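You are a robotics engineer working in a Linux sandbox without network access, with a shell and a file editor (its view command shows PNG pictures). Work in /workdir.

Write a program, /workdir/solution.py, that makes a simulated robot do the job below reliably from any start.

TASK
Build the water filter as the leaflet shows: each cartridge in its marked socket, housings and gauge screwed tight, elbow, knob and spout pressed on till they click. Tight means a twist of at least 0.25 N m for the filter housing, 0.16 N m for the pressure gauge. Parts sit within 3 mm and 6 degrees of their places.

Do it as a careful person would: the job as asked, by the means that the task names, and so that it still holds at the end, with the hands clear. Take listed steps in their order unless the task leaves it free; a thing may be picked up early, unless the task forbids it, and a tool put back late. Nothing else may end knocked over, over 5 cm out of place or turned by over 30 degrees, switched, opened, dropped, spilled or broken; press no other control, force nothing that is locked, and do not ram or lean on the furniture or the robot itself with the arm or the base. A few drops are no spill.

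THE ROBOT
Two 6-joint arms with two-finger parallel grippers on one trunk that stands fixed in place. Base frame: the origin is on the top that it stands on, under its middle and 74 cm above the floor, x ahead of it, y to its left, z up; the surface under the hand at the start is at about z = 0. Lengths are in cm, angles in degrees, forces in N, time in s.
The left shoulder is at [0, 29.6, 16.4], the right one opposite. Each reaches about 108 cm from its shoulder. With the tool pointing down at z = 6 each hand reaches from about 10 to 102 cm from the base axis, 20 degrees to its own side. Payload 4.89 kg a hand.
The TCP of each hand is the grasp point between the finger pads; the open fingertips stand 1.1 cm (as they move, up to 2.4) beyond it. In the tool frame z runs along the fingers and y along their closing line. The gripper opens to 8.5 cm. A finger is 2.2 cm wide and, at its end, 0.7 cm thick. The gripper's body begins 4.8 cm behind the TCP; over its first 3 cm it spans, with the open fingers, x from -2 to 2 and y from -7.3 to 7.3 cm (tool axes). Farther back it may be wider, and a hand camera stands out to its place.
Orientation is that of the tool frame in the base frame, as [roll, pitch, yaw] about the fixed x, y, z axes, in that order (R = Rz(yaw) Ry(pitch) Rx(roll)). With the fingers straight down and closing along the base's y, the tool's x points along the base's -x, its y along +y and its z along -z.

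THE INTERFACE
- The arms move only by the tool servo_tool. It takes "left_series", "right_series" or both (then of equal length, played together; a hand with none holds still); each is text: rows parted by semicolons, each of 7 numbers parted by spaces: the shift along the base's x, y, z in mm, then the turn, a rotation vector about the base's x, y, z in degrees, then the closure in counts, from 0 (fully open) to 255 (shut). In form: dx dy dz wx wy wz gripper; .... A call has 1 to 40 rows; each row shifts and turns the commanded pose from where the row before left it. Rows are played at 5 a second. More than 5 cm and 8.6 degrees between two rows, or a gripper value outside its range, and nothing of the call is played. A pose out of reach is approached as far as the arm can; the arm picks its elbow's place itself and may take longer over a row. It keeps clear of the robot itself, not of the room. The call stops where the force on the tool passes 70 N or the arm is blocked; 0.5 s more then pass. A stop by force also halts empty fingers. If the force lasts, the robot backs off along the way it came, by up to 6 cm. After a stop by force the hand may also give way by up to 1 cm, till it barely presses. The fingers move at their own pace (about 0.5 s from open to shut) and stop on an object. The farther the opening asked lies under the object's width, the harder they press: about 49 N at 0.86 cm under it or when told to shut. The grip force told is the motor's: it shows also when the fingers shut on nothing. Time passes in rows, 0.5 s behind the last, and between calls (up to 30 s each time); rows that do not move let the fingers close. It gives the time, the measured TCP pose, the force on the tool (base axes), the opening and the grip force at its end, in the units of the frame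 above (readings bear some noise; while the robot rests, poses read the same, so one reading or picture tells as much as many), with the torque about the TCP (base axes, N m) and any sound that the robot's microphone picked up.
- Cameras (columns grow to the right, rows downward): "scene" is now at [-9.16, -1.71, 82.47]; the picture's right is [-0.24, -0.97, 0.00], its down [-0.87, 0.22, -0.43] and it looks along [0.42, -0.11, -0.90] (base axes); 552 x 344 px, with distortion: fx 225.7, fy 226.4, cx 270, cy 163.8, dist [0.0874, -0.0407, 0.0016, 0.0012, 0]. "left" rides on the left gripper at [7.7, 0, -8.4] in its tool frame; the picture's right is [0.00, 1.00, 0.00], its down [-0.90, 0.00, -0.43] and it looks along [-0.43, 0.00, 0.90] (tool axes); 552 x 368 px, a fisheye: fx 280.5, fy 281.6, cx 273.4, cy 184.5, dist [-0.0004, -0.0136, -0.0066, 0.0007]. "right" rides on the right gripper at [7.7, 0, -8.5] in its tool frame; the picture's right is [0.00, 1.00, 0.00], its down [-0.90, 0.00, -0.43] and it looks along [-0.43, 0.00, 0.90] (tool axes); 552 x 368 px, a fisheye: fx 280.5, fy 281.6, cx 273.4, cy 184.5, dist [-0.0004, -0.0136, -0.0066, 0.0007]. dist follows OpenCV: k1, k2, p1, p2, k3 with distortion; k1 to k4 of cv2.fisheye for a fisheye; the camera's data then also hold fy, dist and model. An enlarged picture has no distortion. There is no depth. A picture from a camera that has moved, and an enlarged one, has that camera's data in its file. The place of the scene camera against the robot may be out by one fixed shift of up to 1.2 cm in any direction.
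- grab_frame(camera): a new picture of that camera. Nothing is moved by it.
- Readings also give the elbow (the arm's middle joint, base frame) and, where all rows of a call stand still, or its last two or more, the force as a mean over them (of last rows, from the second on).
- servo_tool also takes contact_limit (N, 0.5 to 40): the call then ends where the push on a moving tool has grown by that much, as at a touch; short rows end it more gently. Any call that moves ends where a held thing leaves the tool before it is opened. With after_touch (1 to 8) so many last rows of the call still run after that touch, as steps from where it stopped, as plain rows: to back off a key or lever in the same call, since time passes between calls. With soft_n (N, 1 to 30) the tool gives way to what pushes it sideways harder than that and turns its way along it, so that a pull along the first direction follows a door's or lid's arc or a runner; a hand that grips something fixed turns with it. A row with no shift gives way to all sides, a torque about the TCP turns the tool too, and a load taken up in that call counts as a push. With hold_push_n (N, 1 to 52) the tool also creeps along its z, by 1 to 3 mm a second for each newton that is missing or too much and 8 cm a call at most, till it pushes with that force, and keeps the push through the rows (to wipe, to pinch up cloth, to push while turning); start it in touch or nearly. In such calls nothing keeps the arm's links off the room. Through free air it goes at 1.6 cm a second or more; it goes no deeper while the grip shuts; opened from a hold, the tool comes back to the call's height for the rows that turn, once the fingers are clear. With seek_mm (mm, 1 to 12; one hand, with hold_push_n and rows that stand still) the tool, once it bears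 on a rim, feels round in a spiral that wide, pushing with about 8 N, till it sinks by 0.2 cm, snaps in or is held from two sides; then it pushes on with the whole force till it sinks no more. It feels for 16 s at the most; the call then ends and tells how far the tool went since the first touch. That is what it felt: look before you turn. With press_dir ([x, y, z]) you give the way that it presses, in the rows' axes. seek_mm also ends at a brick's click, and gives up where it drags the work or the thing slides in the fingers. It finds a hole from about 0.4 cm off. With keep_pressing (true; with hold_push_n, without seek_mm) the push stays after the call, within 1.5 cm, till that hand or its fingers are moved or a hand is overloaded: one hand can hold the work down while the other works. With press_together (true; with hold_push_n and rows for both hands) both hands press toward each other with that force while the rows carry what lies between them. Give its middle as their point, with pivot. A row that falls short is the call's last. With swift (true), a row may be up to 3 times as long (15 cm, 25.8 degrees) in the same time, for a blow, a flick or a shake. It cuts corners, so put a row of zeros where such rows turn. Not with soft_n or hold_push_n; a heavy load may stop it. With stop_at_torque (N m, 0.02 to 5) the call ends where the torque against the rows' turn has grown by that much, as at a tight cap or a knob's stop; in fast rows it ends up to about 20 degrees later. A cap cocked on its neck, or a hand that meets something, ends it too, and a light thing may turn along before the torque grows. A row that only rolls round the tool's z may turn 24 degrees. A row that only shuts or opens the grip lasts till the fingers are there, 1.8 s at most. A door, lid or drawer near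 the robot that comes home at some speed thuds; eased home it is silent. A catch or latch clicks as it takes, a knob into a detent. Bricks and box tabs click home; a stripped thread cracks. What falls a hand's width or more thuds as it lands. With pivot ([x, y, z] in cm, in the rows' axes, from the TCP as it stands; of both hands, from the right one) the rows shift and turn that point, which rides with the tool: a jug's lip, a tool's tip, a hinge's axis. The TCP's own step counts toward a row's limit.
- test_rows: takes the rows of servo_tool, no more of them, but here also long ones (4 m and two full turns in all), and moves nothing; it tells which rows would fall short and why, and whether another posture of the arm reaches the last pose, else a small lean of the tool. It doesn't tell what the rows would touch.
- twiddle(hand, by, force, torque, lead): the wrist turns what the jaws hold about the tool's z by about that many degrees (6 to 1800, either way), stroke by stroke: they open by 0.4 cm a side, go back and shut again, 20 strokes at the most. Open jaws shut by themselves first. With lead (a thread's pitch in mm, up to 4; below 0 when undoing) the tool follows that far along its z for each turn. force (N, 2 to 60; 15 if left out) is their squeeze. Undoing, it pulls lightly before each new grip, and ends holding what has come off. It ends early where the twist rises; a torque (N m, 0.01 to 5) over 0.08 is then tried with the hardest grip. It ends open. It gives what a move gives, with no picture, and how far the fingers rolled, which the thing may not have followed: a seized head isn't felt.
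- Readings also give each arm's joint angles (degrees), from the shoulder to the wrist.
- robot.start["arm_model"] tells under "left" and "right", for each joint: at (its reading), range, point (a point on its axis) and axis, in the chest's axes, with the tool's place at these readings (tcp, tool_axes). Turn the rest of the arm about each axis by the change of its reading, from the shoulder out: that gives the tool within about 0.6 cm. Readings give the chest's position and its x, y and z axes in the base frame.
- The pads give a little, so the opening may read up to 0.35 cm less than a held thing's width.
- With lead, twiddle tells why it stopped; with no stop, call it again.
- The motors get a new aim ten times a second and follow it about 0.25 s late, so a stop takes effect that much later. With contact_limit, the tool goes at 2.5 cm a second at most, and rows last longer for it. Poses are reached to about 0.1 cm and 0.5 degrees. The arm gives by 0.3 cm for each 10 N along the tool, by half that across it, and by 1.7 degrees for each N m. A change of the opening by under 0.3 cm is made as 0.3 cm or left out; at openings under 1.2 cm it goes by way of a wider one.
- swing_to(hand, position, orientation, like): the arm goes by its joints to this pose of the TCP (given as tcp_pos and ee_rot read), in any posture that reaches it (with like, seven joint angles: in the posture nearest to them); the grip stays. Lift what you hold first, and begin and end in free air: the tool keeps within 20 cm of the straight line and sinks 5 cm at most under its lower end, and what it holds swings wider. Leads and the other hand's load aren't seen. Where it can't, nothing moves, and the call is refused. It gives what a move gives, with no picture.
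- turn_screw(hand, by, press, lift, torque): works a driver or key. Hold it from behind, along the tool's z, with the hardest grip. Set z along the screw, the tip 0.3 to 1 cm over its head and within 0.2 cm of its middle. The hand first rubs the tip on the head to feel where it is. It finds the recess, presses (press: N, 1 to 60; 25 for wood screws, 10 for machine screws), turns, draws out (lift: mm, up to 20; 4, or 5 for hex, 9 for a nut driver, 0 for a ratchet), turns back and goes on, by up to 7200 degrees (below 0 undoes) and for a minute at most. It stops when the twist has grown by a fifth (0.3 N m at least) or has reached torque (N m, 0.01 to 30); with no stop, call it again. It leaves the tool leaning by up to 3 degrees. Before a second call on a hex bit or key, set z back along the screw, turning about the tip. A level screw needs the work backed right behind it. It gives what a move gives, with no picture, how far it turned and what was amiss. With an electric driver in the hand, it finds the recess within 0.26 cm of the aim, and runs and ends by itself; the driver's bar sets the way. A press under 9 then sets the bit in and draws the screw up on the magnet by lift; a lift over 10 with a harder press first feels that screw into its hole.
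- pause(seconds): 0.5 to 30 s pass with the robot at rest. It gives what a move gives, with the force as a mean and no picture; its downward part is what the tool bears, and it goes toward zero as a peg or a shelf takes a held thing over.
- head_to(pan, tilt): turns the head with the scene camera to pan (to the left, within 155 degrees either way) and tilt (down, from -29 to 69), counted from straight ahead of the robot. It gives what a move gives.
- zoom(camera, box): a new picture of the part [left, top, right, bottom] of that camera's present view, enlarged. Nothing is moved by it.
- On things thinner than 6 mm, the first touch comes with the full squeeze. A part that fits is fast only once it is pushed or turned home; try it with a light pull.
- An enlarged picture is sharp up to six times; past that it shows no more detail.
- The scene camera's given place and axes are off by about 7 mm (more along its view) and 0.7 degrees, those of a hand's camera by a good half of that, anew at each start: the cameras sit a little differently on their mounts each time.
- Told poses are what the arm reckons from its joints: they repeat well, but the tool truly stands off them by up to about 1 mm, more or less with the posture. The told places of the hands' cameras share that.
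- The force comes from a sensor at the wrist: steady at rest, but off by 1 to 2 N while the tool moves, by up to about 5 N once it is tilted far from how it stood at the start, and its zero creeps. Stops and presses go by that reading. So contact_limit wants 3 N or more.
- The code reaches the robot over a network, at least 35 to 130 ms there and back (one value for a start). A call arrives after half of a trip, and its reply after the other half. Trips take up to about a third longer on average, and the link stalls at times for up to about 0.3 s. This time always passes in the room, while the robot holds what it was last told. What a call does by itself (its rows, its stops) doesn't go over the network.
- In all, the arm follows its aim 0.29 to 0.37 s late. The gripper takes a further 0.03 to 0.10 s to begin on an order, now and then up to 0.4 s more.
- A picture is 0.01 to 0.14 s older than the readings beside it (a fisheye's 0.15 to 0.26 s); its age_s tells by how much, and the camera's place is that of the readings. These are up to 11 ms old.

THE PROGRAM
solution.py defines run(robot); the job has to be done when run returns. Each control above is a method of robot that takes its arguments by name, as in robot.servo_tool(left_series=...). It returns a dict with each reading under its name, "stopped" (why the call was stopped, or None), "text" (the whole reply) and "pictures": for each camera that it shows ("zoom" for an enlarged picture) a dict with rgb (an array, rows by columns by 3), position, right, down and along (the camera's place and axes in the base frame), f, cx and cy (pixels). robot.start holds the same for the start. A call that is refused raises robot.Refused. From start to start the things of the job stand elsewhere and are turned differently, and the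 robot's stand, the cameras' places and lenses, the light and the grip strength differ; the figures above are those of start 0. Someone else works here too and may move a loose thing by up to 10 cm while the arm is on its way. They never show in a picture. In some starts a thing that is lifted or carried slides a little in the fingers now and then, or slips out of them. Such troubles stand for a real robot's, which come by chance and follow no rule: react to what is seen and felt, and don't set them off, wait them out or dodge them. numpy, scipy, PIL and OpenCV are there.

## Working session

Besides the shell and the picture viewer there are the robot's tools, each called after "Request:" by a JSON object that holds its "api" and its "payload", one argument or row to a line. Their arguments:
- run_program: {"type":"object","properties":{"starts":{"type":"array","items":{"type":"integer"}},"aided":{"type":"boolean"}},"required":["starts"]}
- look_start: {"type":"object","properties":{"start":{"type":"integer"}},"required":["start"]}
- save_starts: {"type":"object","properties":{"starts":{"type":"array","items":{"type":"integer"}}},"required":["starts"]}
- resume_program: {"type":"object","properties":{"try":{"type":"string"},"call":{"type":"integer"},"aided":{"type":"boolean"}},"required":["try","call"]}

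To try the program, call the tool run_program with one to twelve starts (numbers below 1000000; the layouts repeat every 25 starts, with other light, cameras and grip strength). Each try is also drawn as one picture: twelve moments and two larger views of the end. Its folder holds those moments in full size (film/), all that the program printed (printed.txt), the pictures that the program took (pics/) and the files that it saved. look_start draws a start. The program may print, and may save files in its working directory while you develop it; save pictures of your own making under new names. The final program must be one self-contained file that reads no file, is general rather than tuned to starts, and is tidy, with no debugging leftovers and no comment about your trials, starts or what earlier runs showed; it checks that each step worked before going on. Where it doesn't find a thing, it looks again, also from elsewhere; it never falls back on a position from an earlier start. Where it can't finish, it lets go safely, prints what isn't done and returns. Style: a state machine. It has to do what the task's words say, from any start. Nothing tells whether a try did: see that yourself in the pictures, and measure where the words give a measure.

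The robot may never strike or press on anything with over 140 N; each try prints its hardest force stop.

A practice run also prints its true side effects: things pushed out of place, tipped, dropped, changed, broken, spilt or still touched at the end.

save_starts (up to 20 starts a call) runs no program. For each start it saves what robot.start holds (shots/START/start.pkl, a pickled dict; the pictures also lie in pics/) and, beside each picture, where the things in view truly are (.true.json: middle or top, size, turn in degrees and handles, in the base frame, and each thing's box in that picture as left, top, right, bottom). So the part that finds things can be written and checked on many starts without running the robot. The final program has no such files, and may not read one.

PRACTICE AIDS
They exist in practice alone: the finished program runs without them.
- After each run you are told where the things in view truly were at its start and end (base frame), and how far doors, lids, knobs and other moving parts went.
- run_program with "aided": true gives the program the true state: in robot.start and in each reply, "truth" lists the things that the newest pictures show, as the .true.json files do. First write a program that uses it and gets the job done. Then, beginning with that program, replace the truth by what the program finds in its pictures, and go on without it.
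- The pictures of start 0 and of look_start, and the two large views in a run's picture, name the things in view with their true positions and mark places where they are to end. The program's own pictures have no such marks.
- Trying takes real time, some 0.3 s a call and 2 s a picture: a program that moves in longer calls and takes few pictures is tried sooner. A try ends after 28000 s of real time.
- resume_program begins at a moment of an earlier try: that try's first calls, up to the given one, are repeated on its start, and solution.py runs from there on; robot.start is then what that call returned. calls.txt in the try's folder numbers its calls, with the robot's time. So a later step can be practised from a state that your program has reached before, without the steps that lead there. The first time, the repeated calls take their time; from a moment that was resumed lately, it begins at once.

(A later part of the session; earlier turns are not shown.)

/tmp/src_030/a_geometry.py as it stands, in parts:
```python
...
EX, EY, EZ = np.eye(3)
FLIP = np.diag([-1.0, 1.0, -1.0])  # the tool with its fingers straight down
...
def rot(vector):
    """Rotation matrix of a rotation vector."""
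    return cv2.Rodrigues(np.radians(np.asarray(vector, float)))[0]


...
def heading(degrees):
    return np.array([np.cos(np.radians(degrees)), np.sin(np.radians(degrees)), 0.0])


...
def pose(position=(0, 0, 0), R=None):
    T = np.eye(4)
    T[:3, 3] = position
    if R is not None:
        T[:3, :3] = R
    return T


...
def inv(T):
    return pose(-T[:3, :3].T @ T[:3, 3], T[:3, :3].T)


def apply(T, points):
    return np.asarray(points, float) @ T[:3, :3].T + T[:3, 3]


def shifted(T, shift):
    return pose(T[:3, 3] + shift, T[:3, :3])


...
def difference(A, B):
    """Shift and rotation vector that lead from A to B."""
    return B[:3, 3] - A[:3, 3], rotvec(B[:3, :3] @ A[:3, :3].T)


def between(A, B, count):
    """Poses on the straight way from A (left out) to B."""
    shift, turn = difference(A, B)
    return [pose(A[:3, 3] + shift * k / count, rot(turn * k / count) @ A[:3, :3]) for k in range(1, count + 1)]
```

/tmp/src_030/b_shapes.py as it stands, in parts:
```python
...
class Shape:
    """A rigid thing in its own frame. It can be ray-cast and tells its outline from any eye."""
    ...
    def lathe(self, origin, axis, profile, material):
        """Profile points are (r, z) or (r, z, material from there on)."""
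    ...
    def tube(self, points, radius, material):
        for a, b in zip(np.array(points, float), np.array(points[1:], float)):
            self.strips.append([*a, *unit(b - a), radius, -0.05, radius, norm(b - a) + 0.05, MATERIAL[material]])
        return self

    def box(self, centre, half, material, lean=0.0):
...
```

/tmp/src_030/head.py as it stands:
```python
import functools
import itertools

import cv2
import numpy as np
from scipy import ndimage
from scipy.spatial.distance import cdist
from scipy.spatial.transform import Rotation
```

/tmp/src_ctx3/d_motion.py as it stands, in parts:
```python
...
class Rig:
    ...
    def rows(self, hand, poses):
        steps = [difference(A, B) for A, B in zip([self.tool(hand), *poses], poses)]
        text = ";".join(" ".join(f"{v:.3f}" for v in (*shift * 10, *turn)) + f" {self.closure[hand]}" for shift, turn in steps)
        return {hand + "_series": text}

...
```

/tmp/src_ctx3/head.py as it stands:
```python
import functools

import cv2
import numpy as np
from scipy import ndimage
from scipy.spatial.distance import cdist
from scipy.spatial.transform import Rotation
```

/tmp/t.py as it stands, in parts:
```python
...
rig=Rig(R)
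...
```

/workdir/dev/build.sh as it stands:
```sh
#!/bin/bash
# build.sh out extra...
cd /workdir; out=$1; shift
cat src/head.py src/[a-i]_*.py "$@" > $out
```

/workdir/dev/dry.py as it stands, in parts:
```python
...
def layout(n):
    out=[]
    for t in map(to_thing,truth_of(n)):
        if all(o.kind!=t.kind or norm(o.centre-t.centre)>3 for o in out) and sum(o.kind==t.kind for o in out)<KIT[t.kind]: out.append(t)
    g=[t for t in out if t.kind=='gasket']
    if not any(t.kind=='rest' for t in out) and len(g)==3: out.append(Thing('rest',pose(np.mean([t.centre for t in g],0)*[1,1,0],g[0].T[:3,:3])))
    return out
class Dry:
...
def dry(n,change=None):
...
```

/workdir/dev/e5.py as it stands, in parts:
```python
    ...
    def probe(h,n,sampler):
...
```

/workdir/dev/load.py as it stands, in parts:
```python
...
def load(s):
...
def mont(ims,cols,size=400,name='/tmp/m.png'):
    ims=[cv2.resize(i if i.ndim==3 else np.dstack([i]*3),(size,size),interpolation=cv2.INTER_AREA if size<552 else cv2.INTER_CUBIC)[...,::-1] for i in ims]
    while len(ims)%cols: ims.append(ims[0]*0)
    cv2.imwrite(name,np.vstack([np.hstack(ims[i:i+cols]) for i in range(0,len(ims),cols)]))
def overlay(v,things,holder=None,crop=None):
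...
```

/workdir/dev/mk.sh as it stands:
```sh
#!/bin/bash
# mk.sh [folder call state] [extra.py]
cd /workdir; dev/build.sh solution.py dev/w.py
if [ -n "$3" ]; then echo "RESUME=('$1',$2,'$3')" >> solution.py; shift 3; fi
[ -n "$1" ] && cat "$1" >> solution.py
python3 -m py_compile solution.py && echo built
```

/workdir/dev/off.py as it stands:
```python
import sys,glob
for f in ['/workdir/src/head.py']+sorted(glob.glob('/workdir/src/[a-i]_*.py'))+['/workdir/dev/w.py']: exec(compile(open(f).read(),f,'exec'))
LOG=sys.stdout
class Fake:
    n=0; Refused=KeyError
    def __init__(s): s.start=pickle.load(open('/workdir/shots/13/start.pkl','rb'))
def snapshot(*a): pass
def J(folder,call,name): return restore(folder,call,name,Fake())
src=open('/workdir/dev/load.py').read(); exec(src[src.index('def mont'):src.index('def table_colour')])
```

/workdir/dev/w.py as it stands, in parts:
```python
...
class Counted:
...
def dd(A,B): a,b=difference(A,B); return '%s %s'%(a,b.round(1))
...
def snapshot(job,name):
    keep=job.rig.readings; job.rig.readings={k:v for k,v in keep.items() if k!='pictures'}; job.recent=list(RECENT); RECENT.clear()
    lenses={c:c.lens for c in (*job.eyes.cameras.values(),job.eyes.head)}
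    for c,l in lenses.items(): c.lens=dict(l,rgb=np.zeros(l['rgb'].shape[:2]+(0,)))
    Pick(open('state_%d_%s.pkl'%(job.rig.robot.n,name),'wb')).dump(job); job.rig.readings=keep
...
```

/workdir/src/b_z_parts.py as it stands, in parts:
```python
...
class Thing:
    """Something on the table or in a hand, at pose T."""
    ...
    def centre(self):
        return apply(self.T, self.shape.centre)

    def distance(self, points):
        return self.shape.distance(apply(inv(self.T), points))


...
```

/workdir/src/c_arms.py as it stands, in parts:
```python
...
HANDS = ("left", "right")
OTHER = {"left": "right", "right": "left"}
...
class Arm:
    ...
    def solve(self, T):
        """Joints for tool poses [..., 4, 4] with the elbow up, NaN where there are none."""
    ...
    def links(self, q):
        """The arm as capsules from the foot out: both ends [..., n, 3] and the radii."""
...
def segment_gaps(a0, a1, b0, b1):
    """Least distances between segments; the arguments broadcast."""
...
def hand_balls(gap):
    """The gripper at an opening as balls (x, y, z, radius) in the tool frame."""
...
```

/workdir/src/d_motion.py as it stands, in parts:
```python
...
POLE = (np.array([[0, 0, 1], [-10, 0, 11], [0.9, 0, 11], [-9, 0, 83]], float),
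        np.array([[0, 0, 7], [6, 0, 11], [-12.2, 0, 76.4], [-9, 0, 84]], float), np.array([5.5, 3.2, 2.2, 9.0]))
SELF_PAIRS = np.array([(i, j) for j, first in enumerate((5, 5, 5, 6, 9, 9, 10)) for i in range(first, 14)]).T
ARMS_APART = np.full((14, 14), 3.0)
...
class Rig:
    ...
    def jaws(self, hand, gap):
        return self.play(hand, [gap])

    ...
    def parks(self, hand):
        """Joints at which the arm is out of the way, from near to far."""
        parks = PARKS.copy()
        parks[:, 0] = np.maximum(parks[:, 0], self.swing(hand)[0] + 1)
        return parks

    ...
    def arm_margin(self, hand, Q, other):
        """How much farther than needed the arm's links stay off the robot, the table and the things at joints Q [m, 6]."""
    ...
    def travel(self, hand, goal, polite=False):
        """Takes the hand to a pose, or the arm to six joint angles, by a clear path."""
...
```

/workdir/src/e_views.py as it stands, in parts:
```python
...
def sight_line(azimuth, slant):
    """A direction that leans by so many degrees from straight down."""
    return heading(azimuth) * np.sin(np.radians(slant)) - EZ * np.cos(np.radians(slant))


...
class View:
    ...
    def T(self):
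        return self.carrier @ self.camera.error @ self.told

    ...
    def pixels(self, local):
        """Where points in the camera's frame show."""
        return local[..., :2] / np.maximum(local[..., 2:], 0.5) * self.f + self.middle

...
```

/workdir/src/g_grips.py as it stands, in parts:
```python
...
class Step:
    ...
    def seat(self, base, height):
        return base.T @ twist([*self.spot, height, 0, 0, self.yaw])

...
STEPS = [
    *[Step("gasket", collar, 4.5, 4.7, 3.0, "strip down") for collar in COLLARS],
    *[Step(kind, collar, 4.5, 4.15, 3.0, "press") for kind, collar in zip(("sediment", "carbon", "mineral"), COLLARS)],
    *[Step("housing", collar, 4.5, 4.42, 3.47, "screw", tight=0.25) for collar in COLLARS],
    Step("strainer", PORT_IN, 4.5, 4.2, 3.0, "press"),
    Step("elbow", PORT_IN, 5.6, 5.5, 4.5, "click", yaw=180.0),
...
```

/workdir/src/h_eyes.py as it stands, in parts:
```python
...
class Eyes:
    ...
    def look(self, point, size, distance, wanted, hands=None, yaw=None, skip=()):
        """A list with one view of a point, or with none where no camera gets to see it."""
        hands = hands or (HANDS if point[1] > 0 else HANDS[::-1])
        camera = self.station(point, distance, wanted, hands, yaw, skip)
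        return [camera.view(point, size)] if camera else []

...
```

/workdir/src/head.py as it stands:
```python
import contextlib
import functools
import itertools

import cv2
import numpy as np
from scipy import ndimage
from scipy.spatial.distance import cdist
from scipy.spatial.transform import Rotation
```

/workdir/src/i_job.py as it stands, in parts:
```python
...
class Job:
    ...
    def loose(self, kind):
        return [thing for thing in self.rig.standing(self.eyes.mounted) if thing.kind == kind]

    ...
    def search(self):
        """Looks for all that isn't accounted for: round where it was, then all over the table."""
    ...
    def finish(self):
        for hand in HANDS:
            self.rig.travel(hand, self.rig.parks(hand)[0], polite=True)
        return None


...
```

```bash
cd /workdir && export OMP_NUM_THREADS=1 OPENBLAS_NUM_THREADS=1 && cat >> dev/dry.py <<'E'
def assembled(n,k):
    rb=Dry(n); rb.true=layout(n); rb.notes=[]; rb.trail=[]; job=rb.job=Job(rb)
    base=[t for t in rb.true if t.kind=='base'][0]; job.eyes.base=base
    things=list(rb.true)
    for st in STEPS[:k]:
        t=([t for t in things if t.kind==st.kind and t not in job.eyes.mounted] or [Thing(st.kind,None)])[0]; t.T=st.seat(base,st.home); job.eyes.mounted.append(t)
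        if t not in things: things.append(t)
    job.rig.things=things; job.steps=STEPS[k:]
    return job
def why(rig,hand,q,other=None):
    other=rig.parks(OTHER[hand])[-1] if other is None else other
    if not np.isfinite(q).all(): return 'ik'
    a,b,r=rig.arms[hand].links(q); c,d,_=rig.arms[OTHER[hand]].links(other); i,j=SELF_PAIRS
    s=segment_gaps(a[i],b[i],a[j],b[j])-r[i]-r[j]-3.7; p=segment_gaps(a[3:,None],b[3:,None],POLE[0],POLE[1])-r[3:,None]-POLE[2]-2; o=segment_gaps(a[:,None],b[:,None],c,d)-r[:,None]-r-ARMS_APART
    k=np.unravel_index(p.argmin(),p.shape)
    return 'self%d-%d %.1f pole%d-%d %.1f oth %.1f all %.1f'%(i[s.argmin()],j[s.argmin()],s.min(),k[0]+3,k[1],p.min(),o.min(),rig.arm_margin(hand,q[None],other[None])[0])
E
cat > /tmp/l.py <<'E'
exec(open('/workdir/dev/dry.py').read())
for n in (3,23):
  job=assembled(n,2); rig=job.rig; base=job.eyes.base; st=job.step
  for z in (5.6,15):
   p=st.seat(base,z)[:3,3]; print(n,p)
   for h in HANDS:
    for yaw in (0,90,180):
        q=rig.arms[h].solve(pose(p,rot(yaw*EZ)@FLIP)); print('  ',h,yaw,q.round(),why(rig,h,q))
for n in (7,9,17,0,6):
  job=assembled(n,10); rig=job.rig; th=job.loose('elbow')[0]
  print(n,th.centre,'axis',th.T[:3,2].round(2),'arm',th.T[:3,0].round(2),[(t.kind,round(t.distance(th.centre[None])[0],1)) for t in rig.things if t is not th and t.distance(th.centre[None])[0]<9])
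E
python3 /tmp/l.py; tail -1 /tmp/dry.txt
```

```text
3 [13.9 -2.9  5.7]
   left 0 [ 63.   9. 128. 137.  90.  63.] self9-5 5.9 pole10-1 -2.1 oth 22.6 all -2.1
   left 90 [ 63.   9. 128. 137.  90. 153.] self10-6 5.2 pole12-1 -3.4 oth 20.6 all -3.4
   left 180 [  63.    9.  128.  137.   90. -117.] self9-5 5.9 pole10-1 -0.7 oth 22.6 all -0.7
   right 0 [ 59.   2. 136. 138.  90.  59.] self9-5 5.9 pole10-1 -2.1 oth 28.3 all -2.1
   right 90 [ 59.   2. 136. 138.  90. -31.] self10-6 4.2 pole12-1 -3.4 oth 30.4 all -3.4
   right 180 [  59.    2.  136.  138.   90. -121.] self9-5 5.9 pole10-1 -0.7 oth 28.3 all -0.7
3 [13.9 -2.9 15.1]
   left 0 [ 63.  -0. 121. 120.  90.  63.] self9-5 5.9 pole10-2 1.5 oth 23.4 all 1.5
   left 90 [ 63.  -0. 121. 120.  90. 153.] self10-6 5.2 pole13-1 -0.7 oth 21.3 all -0.7
   left 180 [  63.   -0.  121.  120.   90. -117.] self9-5 5.9 pole13-1 2.0 oth 23.4 all 2.0
   right 0 [ 59.  -9. 128. 119.  90.  59.] self9-5 5.9 pole10-2 1.5 oth 29.1 all 1.5
   right 90 [ 59.  -9. 128. 119.  90. -31.] self10-6 4.2 pole13-1 -0.7 oth 30.9 all -0.7
   right 180 [  59.   -9.  128.  119.   90. -121.] self9-5 5.9 pole13-1 2.0 oth 29.1 all 2.0
23 [14.9 -0.   5.7]
   left 0 [ 60.   6. 132. 137.  90.  60.] self9-5 5.9 pole10-1 -2.9 oth 25.6 all -2.9
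   left 90 [ 60.   6. 132. 137.  90. 150.] self10-6 5.2 pole12-1 -3.8 oth 23.6 all -3.8
   left 180 [  60.    6.  132.  137.   90. -120.] self9-5 5.9 pole10-1 -0.6 oth 25.6 all -0.6
   right 0 [ 60.   6. 132. 137.  90.  60.] self9-5 5.9 pole10-1 -2.9 oth 21.9 all -2.9
   right 90 [ 60.   6. 132. 137.  90. -30.] self10-6 4.2 pole12-1 -3.8 oth 23.0 all -3.8
   right 180 [  60.    6.  132.  137.   90. -120.] self9-5 5.9 pole10-1 -0.6 oth 21.9 all -0.6
23 [14.9 -0.  15.1]
   left 0 [ 60.  -4. 124. 120.  90.  60.] self9-5 5.9 pole10-2 2.0 oth 26.4 all 2.0
   left 90 [ 60.  -4. 124. 120.  90. 150.] self10-6 5.2 pole13-1 -0.7 oth 24.2 all -0.7
   left 180 [  60.   -4.  124.  120.   90. -120.] self9-5 5.9 pole13-1 2.9 oth 26.4 all 2.9
   right 0 [ 60.  -4. 124. 120.  90.  60.] self9-5 5.9 pole10-2 2.0 oth 21.8 all 2.0
   right 90 [ 60.  -4. 124. 120.  90. -30.] self10-6 4.2 pole13-1 -0.7 oth 23.3 all -0.7
   right 180 [  60.   -4.  124.  120.   90. -120.] self9-5 5.9 pole13-1 2.9 oth 21.8 all 2.9
7 [11.1 -3.9  0.9] axis [-0.9 -0.4  0. ] arm [-0.4  0.9 -0.1] []
9 [ 40.8 -42.7   0.9] axis [-0.8 -0.6  0. ] arm [-0.6  0.8 -0.1] [('knob', np.float64(7.3)), ('spout', np.float64(2.7))]
17 [14.   3.1  0.9] axis [ 0.7 -0.7  0. ] arm [-0.7 -0.7 -0.1] []
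0 [ 24.9 -30.1   0.9] axis [-0.1  1.   0. ] arm [ 1.   0.1 -0.1] [('base', np.float64(7.7)), ('board', np.float64(2.9))]
6 [ 17.5 -32.8   0.9] axis [0.6 0.8 0. ] arm [ 0.8 -0.6 -0.1] []
22 OK t1176 cpu47 lack ['board', 'elbow', 'strainer'] sed Ls45 ASIDE ['REACH right [ 16.  -10.2  23. ]', 'REACH right [ 16.5 -10.7  22.7]'] 
```

```bash
cd /workdir && grep -l test_rows dev/*.py; grep -n -B8 -A8 test_rows dev/x1.py | cut -c1-200 | head -50; ls runs/011*; head -c 1500 runs/011*/printed.txt
```

```text
dev/e4.py
dev/e5.py
calls.txt
film
film.png
pics
printed.txt
reach.pkl
solution.py
left None [-8.01e+01 -1.00e+01  1.10e+02  9.99e+01  8.98e+01 -1.00e-01] [-80. -10. 110. 100.  90.   0.]
right None [ 1.000e-01 -1.010e+01  1.150e+02  1.049e+02  9.020e+01  0.000e+00] [  0. -10. 115. 105.  90.   0.]
every row is in reach
every row is in reach
every row is in reach
every row is in reach
every row is in reach
every row is in reach
left None [ 18.8  -2.2 131.3 146.9  48.4 115.8] [ 18.56751045  -2.18125841 131.41103835 146.89239053  47.90968006
 115.40972183]
right None [-19.5 -27.3 115.7  70.1  48.4 -26.4] [-19.50723876 -27.28949305 115.66758088  69.91258544  48.20108415
 -26.61088661]
every row is in reach
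every row is in reach
every row is in reach
every row is in reach
```

```bash
cd /workdir && cat dev/e5.py | cut -c1-220; python3 - <<'E'
import pickle,collections,re
d=pickle.load(open('/workdir/runs/011_start0/reach.pkl','rb')) if __import__('os').path.exists('/workdir/runs/011_start0/reach.pkl') else pickle.load(open(__import__('glob').glob('/workdir/runs/011*/reach.pkl')[0],'rb'))
c=collections.Counter(re.sub(r'[-0-9.]+','N',x[-1] if isinstance(x[-1],str) else str(x))[:260] for x in d)
for k,v in c.most_common(6): print(v,k)
E
tail -2 /tmp/dry.txt | cut -c1-300
```

```text
import pickle,re
def rowtext(P,T0,g=0):
    out=[]
    for T in P:
        s,w=difference(T0,T); T0=T
        out.append(' '.join('%.3f'%x for x in (*s*10,*w))+' %d'%g)
    return ';'.join(out)
def told(r,h): return pose(r[h+'_tcp_pos'],Rotation.from_euler('xyz',r[h+'_ee_rot'],degrees=True).as_matrix())
def joints(r,h): return np.delete(np.array(r[h+'_joint angles'],float),2)
def run(robot):
    rng=np.random.default_rng(0); r=robot.start; A={h:Arm(h,r) for h in HANDS}; data=[]
    def goq(h,q):
        nonlocal r
        q0=joints(r,h); P=list(A[h].tool(np.linspace(q0,q,40)[1:]))
        r=robot.servo_tool(**{h+'_series':rowtext(P,told(r,h))}); print(h,r['stopped'],joints(r,h),q)
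    def probe(h,n,sampler):
        k=0
        while k<n:
            q0=joints(r,h); q1=sampler()
            if q1 is None or np.isnan(q1).any(): continue
            Q=np.linspace(q0,q1,41)[1:]
            if not A[h].allows(Q).all(): continue
            k+=1
            t=robot.test_rows(**{h+'_series':rowtext(list(A[h].tool(Q)),told(r,h))})['text']
            if k<3: print(t[:400])
            data.append(dict(h=h,Q=Q,other=joints(r,OTHER[h]),text=t))
    def near(c,s,tilt):
        def f():
            T=pose(np.array(c)+rng.uniform(-1,1,3)*s,rot(rng.normal(size=3)*[tilt,tilt,0])@rot([0,0,rng.uniform(-180,180)])@FLIP)
            return A['right'].solve(T)
        return f
    park=np.array([-80,-10,110,100,90,0.])
    goq('left',park); goq('right',np.array([0,-10,115,105,90,0.]))
    probe('right',90,near([3,-10,8],[12,22,8],12))
    probe('right',70,near([12,-40,8],[16,22,8],12))
    probe('right',60,near([25,-25,20],[20,25,10],50))
    goq('left',A['left'].solve(pose([38,0,20],rot([-45,0,0])@rot([0,0,90])@FLIP)))
    goq('right',A['right'].solve(pose([38,-22,35],rot([45,0,0])@FLIP)))
    def hv():
        T=pose(np.array([38,0,20])+rng.uniform(-1,1,3)*2,rot([45,0,0])@rot(rng.normal(size=3)*[8,8,0])@rot([0,0,rng.uniform(-150,150)])@FLIP)
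        return A['right'].solve(T)
    probe('right',70,hv)
    probe('right',70,near([35,15,35],[20,15,15],30))
    robot.grab_frame(camera='scene')
    pickle.dump(data,open('reach.pkl','wb'))
22 OK t1176 cpu47 lack ['board', 'elbow', 'strainer'] sed Ls45 ASIDE ['REACH right [ 16.  -10.2  23. ]', 'REACH right [ 16.5 -10.7  22.7]'] 
24 FAIL t1260 cpu61 lack ['board'] |gas Rt0|gas Rt0|gas Lt0|sed Rt0|car Lt0|min Lt0|hou Ls0 Rt0|hou Ls0 Rt0|hou Rs0 Lt0|str Rt0 nowatch|elb Ls0 Rt22 nowatch|gau Rt12|kno Rt12|spo !pick|spo|spo !pick|spo|spo !pick|spo|spo !pick|spo|spo !pick|spo|spo !pick|spo|spo !pick|spo|spo  ['setback: neither hanTraceback (most recent call last):
  File "<stdin>", line 3, in <module>
    self.update(iterable, **kwds)
    ~~~~~~~~~~~^^^^^^^^^^^^^^^^^^
    _count_elements(self, iterable)
    ~~~~~~~~~~~~~~~^^^^^^^^^^^^^^^^
  File "<stdin>", line 3, in <genexpr>
KeyError: -1
```

```bash
cd /workdir && python3 - <<'E'
import pickle,collections,re,glob
d=pickle.load(open(glob.glob('/workdir/runs/011*/reach.pkl')[0],'rb'))
c=collections.Counter(re.sub(r'[-0-9.]+','N',x['text'])[:330] for x in d)
for k,v in c.most_common(4): print(v,k)
print([x['text'] for x in d if 'every' not in x['text']][0][:700])
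E
export OMP_NUM_THREADS=1 OPENBLAS_NUM_THREADS=1; cat > /tmp/l.py <<'E'
exec(open('/workdir/dev/off.py').read())
ims=[]
for s,k in ((1,0),(20,0),(16,2),(2,0)):
    job=J('031_start%d'%s,10,'survey'); v=job.recent[k]; u=v.pixels(apply(inv(v.T),[0,0,8])); im=v.rgb.copy()
    for x in (-10,-5,0,5,9): cv2.circle(im,tuple(map(int,v.pixels(apply(inv(v.T),[x,0,11])))),1,(255,0,0),-1)
    ims+=[cv2.getRectSubPix(im,(110,110),tuple(map(float,u)))]
mont(ims,4,390)
E
python3 /tmp/l.py
```

```text
239 every row is in reach
12 right hand would fall short: row N, N (row N: the arm would meet the robot's body; short by N cm and N degrees; no clear posture reaches the last pose from here; it does with the tool turned by [N, N, N] degrees about the base axes)
8 right hand would fall short: row N, N, N, N, N, N (row N: the arm would meet the robot's body; short by N cm and N degrees; no clear posture reaches the last pose from here; it does with the tool turned by [N, N, N] degrees about the base axes)
7 right hand would fall short: row N, N, N, N, N, N, N (row N: the arm would meet the robot's body; short by N cm and N degrees; no clear posture reaches the last pose from here; it does with the tool turned by [N, N, N] degrees about the base axes)
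right hand would fall short: row 34, 35, 36, 37, 38, 39, 40 (row 34: the arm would meet the robot's body; short by 1.4 cm and 4.0 degrees; no clear posture reaches the last pose from here; it does with the tool turned by [9.0, -12.0, -2.0] degrees about the base axes)
```

View /tmp/m.png

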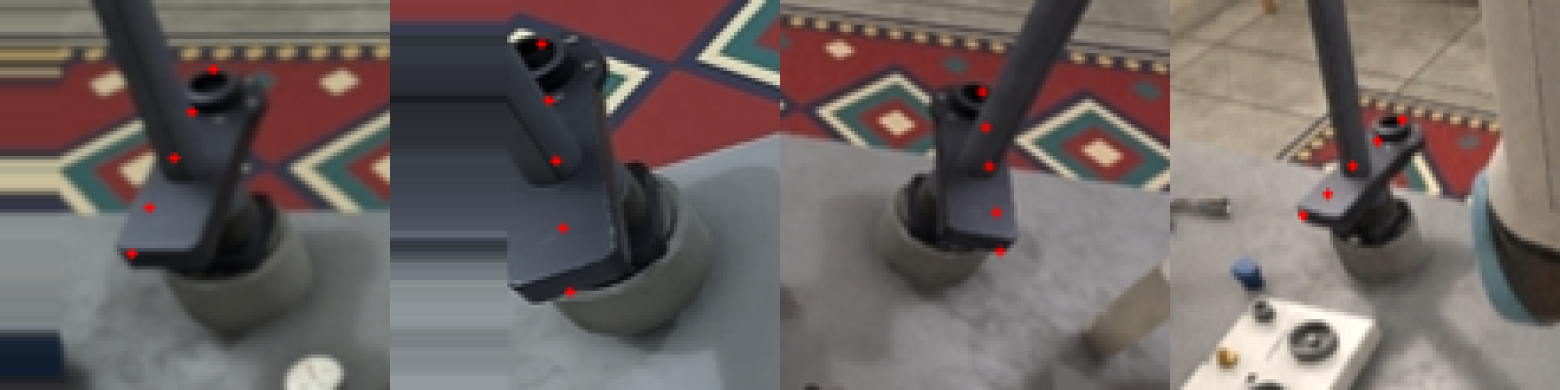

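```bash
cd /workdir && export OMP_NUM_THREADS=1 OPENBLAS_NUM_THREADS=1 && cat > /tmp/x.py <<'E'

import re
def run(robot):
    global LOG
    LOG=open('log.txt','w'); job=Job(Counted(robot)); rig=job.rig; rng=np.random.default_rng(0); data=[]; rig.floor=20
    rig.travel('left',rig.parks('left')[1],polite=True)
    rig.travel('right',pose([26,-3,30],rot([0,0,90])@FLIP)); arm=rig.arms['right']
    for gap in (0.0,3.5,8.5):
        rig.jaws('right',gap); k=0
        while k<130:
            R=rot(rng.normal(size=3)*[12,12,0]*(k%2))@rot([0,0,rng.uniform(-180,180)])@FLIP
            az=rng.uniform(-80,45); z=rng.choice([3,3,5.6,8,15]); c=np.array([rng.uniform(0,8),0,z])
            P=[pose(c+d*heading(az),R) for d in np.linspace(17,2.6,37)]; Q=arm.solve(np.array(P))
            if not np.isfinite(Q[:12]).all() or abs(Q[0,5])>150: continue
            k+=1; rows=[]; last=rig.aims['right']
            for T in between(last,shifted(P[0],12*EZ),2)+P:
                s,w=difference(last,T); last=T; rows.append(' '.join('%.3f'%x for x in (*s*10,*w))+' %d'%rig.closure['right'])
            data.append(dict(gap=gap,P=np.array(P),text=robot.test_rows(right_series=';'.join(rows))['text']))
    pickle.dump(data,open('probe.pkl','wb'))
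    for T in (pose([24,-12,22],rot([0,0,90])@FLIP),pose([24,6,22],rot([0,0,180])@FLIP)): pass
    for sight in (sight_line(180,62),sight_line(120,62),sight_line(180,24),sight_line(90,48)):
        job.eyes.look(np.array([3,0,9.]),26,30,sight,('right',))
    snapshot(job,'survey')
E
dev/mk.sh /tmp/x.py
```

```text
built
```

Request:
{"api": "run_program", "payload": {
  "starts": [3],
  "aided": true
}}

```text
start 3: the program ran to its end; ended at 64 s after 403 calls; force stops 0; side effects: none; picture: runs/032_start3/film.png
truly, at the start (base frame, cm): filter base middle [22.7, -1.9, 2.7], turned 168.0 degrees; rubber gasket middle [22.0, 38.0, 1.8], turned -97.0 degrees; sediment cartridge middle [34.2, 39.2, 5.0], turned 122.0 degrees; rubber gasket middle [20.9, 29.6, 1.8], turned -97.0 degrees; carbon cartridge middle [24.2, 12.1, 5.0], turned 86.0 degrees; rubber gasket middle [19.8, 21.2, 1.8], turned -97.0 degrees; mineral cartridge middle [39.9, 17.3, 5.0], turned 32.0 degrees; mesh strainer middle [25.5, -15.4, 1.3], turned -84.0 degrees; filter housing middle [44.3, -6.6, 2.9], turned -87.0 degrees; filter housing middle [45.6, -27.3, 2.9], turned -10.0 degrees; filter housing middle [31.0, -36.3, 2.9], turned -80.0 degrees; inlet elbow middle [19.4, -30.6, 1.9], turned 140.0 degrees; pressure gauge middle [11.7, -16.7, 1.5], turned -97.0 degrees; tap knob middle [30.3, -21.4, 1.4], turned 63.0 degrees; swan-neck spout middle [39.7, -19.4, 0.7], turned -130.0 degrees; water filter leaflet middle [63.1, -5.5, 13.3], turned -80.0 degrees
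truly, at the end (base frame, cm): filter base middle [22.7, -1.9, 2.7], turned 168.0 degrees; rubber gasket middle [22.0, 38.0, 1.8], turned -97.0 degrees; sediment cartridge middle [34.2, 39.2, 5.0], turned 122.0 degrees; rubber gasket middle [20.9, 29.6, 1.8], turned -97.0 degrees; carbon cartridge middle [24.2, 12.1, 5.0], turned 86.0 degrees; rubber gasket middle [19.8, 21.2, 1.8], turned -97.0 degrees; mineral cartridge middle [39.9, 17.3, 5.0], turned 32.0 degrees; mesh strainer middle [25.5, -15.4, 1.3], turned -84.0 degrees; filter housing middle [44.3, -6.6, 2.9], turned -87.0 degrees; filter housing middle [45.6, -27.3, 2.9], turned -10.0 degrees; filter housing middle [31.0, -36.3, 2.9], turned -80.0 degrees; inlet elbow middle [19.4, -30.6, 1.9], turned 140.0 degrees; pressure gauge middle [11.7, -16.7, 1.5], turned -97.0 degrees; tap knob middle [30.3, -21.4, 1.4], turned 63.0 degrees; swan-neck spout middle [39.7, -19.4, 0.7], turned -130.0 degrees; fittings board middle [20.0, -32.0, 1.2], turned -90.0 degrees
```

```bash
cd /workdir && export OMP_NUM_THREADS=1 OPENBLAS_NUM_THREADS=1; cat > /tmp/l.py <<'E'
exec(open('/workdir/dev/off.py').read())
import re
from scipy.optimize import minimize
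data=pickle.load(open('/workdir/runs/032_start3/probe.pkl','rb'))
job=J('032_start3',403,'survey'); arm=job.rig.arms['right']
S=[]
for d in data:
    m=re.search(r'row (\d+): ([^;]*)',d['text'])
    if not m: continue
    k=int(m.group(1))-3
    if k<1 or 'body' not in m.group(2): continue
    S.append((d['gap'],d['P'][k-1],d['P'][k]))
print(len(data),len(S))
def body(p):
    return Shape().box([(p[0]-10)/2,0,p[2]],[(p[0]+10)/2,p[1],0.6],'black').lathe([0,0,0],EZ,[(p[3],0),(p[3],p[4]),(3.0,p[4]),(3.0,10)],'black').tube([(0.9,0,11),(-12.2,0,76.4)],p[5],'black').finish()
def gaps(sh,useopen=False):
    out=[]
    for g,A,B in S:
        b=hand_balls(8.5 if useopen else g); T=between(A,B,2)[0]; dd=sh.distance(apply(T,b[:,:3]))-b[:,3]; out.append((dd.min(),dd.argmin()))
    return np.array(out)
G=np.array([s[0] for s in S])
sh=body([9,2.7,10.6,5.3,5,1.5])
for uo in (False,True):
    g=gaps(sh,uo)
    for gap in (0,3.5,8.5): print(uo,gap,np.percentile(g[G==gap,0],[0,5,25,50,75,95,100]))
ims=[]
for v in job.recent:
    t=Thing('base',np.eye(4)); t.shape=sh; ims.append(overlay(v,[t]))
mont(ims,4,390)
E
python3 /tmp/l.py
```

```text
Traceback (most recent call last):
  File "/tmp/l.py", line 5, in <module>
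    job=J('032_start3',403,'survey'); arm=job.rig.arms['right']
  File "<string>", line 8, in J
  File "/workdir/dev/w.py", line 76, in restore
    d=(glob.glob('/workdir/runs/%s'%folder) or glob.glob('/workdir/runs/%s*'%folder))[0]; u=Unpick(open(glob.glob('%s/state_%d_%s.pkl'%(d,call,name))[0],'rb')); u.robot=robot; u.dirs=[d]; return u.load()
                                                                                                        ~~~~~~~~~~~~~~~~~~~~~~~~~~~~~~~~~~~~~~~~~~~~~^^^
IndexError: list index out of range
```

View /tmp/m.png

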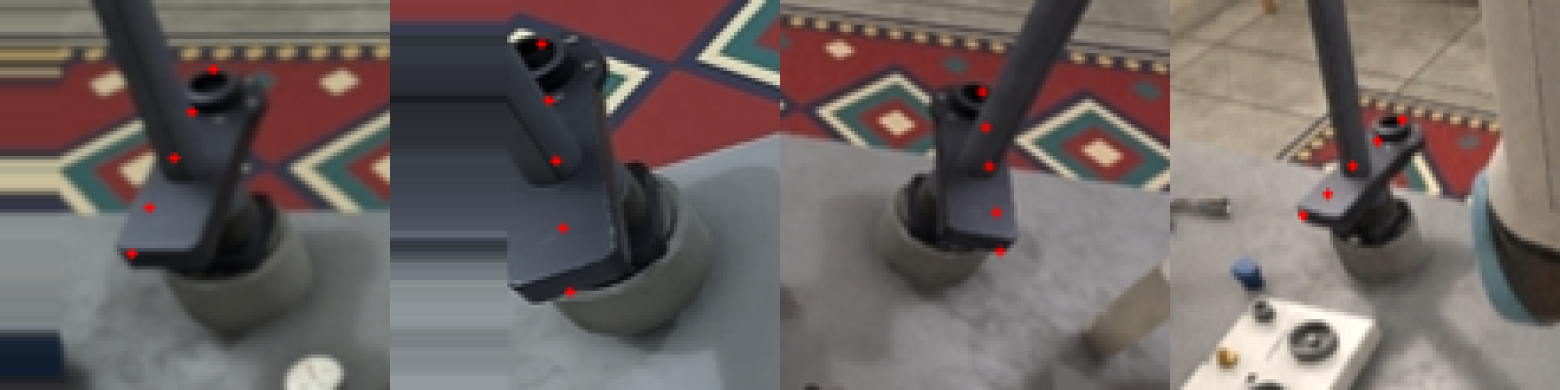

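```bash
cd /workdir && export OMP_NUM_THREADS=1 OPENBLAS_NUM_THREADS=1; n=$(ls runs/032_start3/state_*survey.pkl | sed 's/.*state_//;s/_.*//'); sed -i "s/403/$n/" /tmp/l.py; python3 /tmp/l.py
```

```text
390 239
False 0 [-2.87 -2.84 -2.55 -1.61 -1.22 -0.78  0.4 ]
False 3.5 [-2.87 -2.63 -2.42 -1.74 -1.16 -0.72 -0.03]
False 8.5 [-2.99 -2.6  -2.24 -1.12 -0.85 -0.46  1.06]
True 0 [-2.87 -2.84 -2.55 -1.72 -1.32 -0.57 -0.07]
True 3.5 [-2.87 -2.63 -2.45 -1.8  -1.24 -0.81  0.45]
True 8.5 [-2.99 -2.6  -2.24 -1.12 -0.85 -0.46  1.06]
```

View /tmp/m.png

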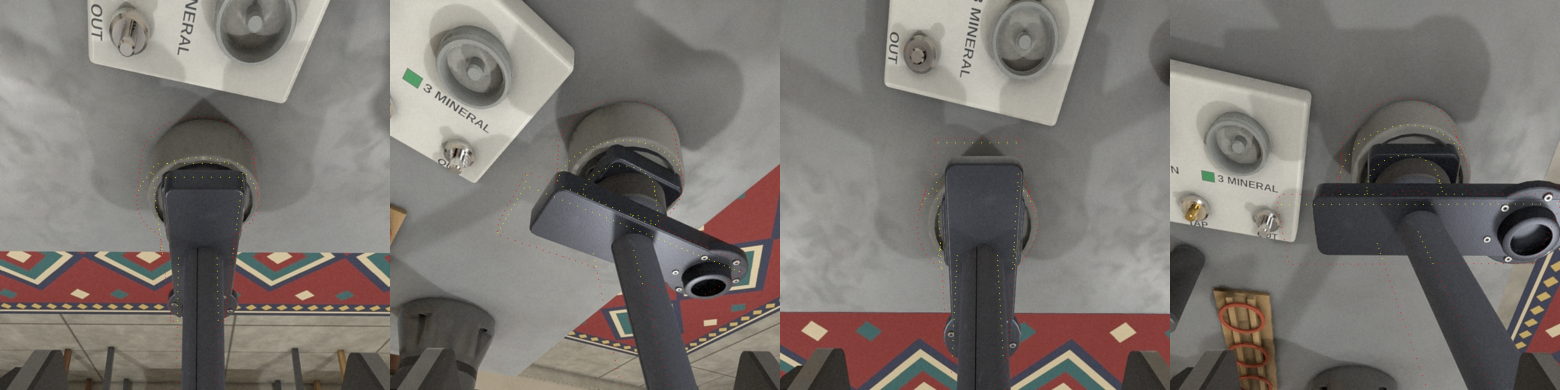

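```bash
cd /workdir && export OMP_NUM_THREADS=1 OPENBLAS_NUM_THREADS=1; python3 - <<'E'
s=open('/tmp/l.py').read()
s=s[:s.index('def body')]+'''
sh=Shape().box([-2,0,10.8],[9.3,2.4,0.85],'black').lathe([0,0,0],EZ,[(4.8,0),(4.8,4.6),(3.7,4.6),(3.7,6.6),(2.5,6.6),(2.5,10)],'black').tube([(0.6,0,11),(-12.2,0,76.4)],1.3,'black').finish()
out=[]
for g,A,B in S:
    b=hand_balls(g); T=between(A,B,2)[0]; p=apply(T,b[:,:3]); dd=sh.distance(p)-b[:,3]; k=dd.argmin(); out.append((dd.min(),g,*p[k],*b[k,:3]))
o=np.array(out)
for gap in (0,3.5,8.5): print(gap,np.percentile(o[o[:,1]==gap,0],[0,5,25,50,75,95,100]))
print(o[np.argsort(-o[:,0])[:8]].round(1))
ims=[]
for v in job.recent:
    t=Thing('base',np.eye(4)); t.shape=sh; ims.append(overlay(v,[t]))
mont(ims[1::2],2,600)
'''
open('/tmp/l.py','w').write(s)
E
python3 /tmp/l.py
```

```text
390 239
0 [-3.06 -3.04 -2.42 -1.48 -1.1  -0.62  0.49]
3.5 [-3.05 -3.05 -2.1  -1.47 -1.08 -0.38  0.47]
8.5 [-3.05 -2.87 -1.54 -1.3  -0.76 -0.17  1.16]
[[  1.2   8.5   8.7  -4.1  13.9  -4.2   0.   -9.6]
 [  0.5   0.   -0.9  -2.3  14.1  -0.8   5.6  -6.4]
 [  0.5   3.5   1.6  -5.    4.   -1.1   2.4   2.4]
 [  0.4   8.5   4.8  -1.9   3.7   1.1  -5.6   0.5]
 [  0.1   3.5  -2.6  -3.4  26.    7.3   0.  -11. ]
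 [  0.1   8.5   5.   -3.2  10.7   0.8  -6.4  -7.7]
 [  0.    8.5   7.7   0.4  12.2   1.4   4.1  -4.2]
 [ -0.2   8.5   5.5  -2.9  10.3  -1.4   4.1  -4.2]]
```

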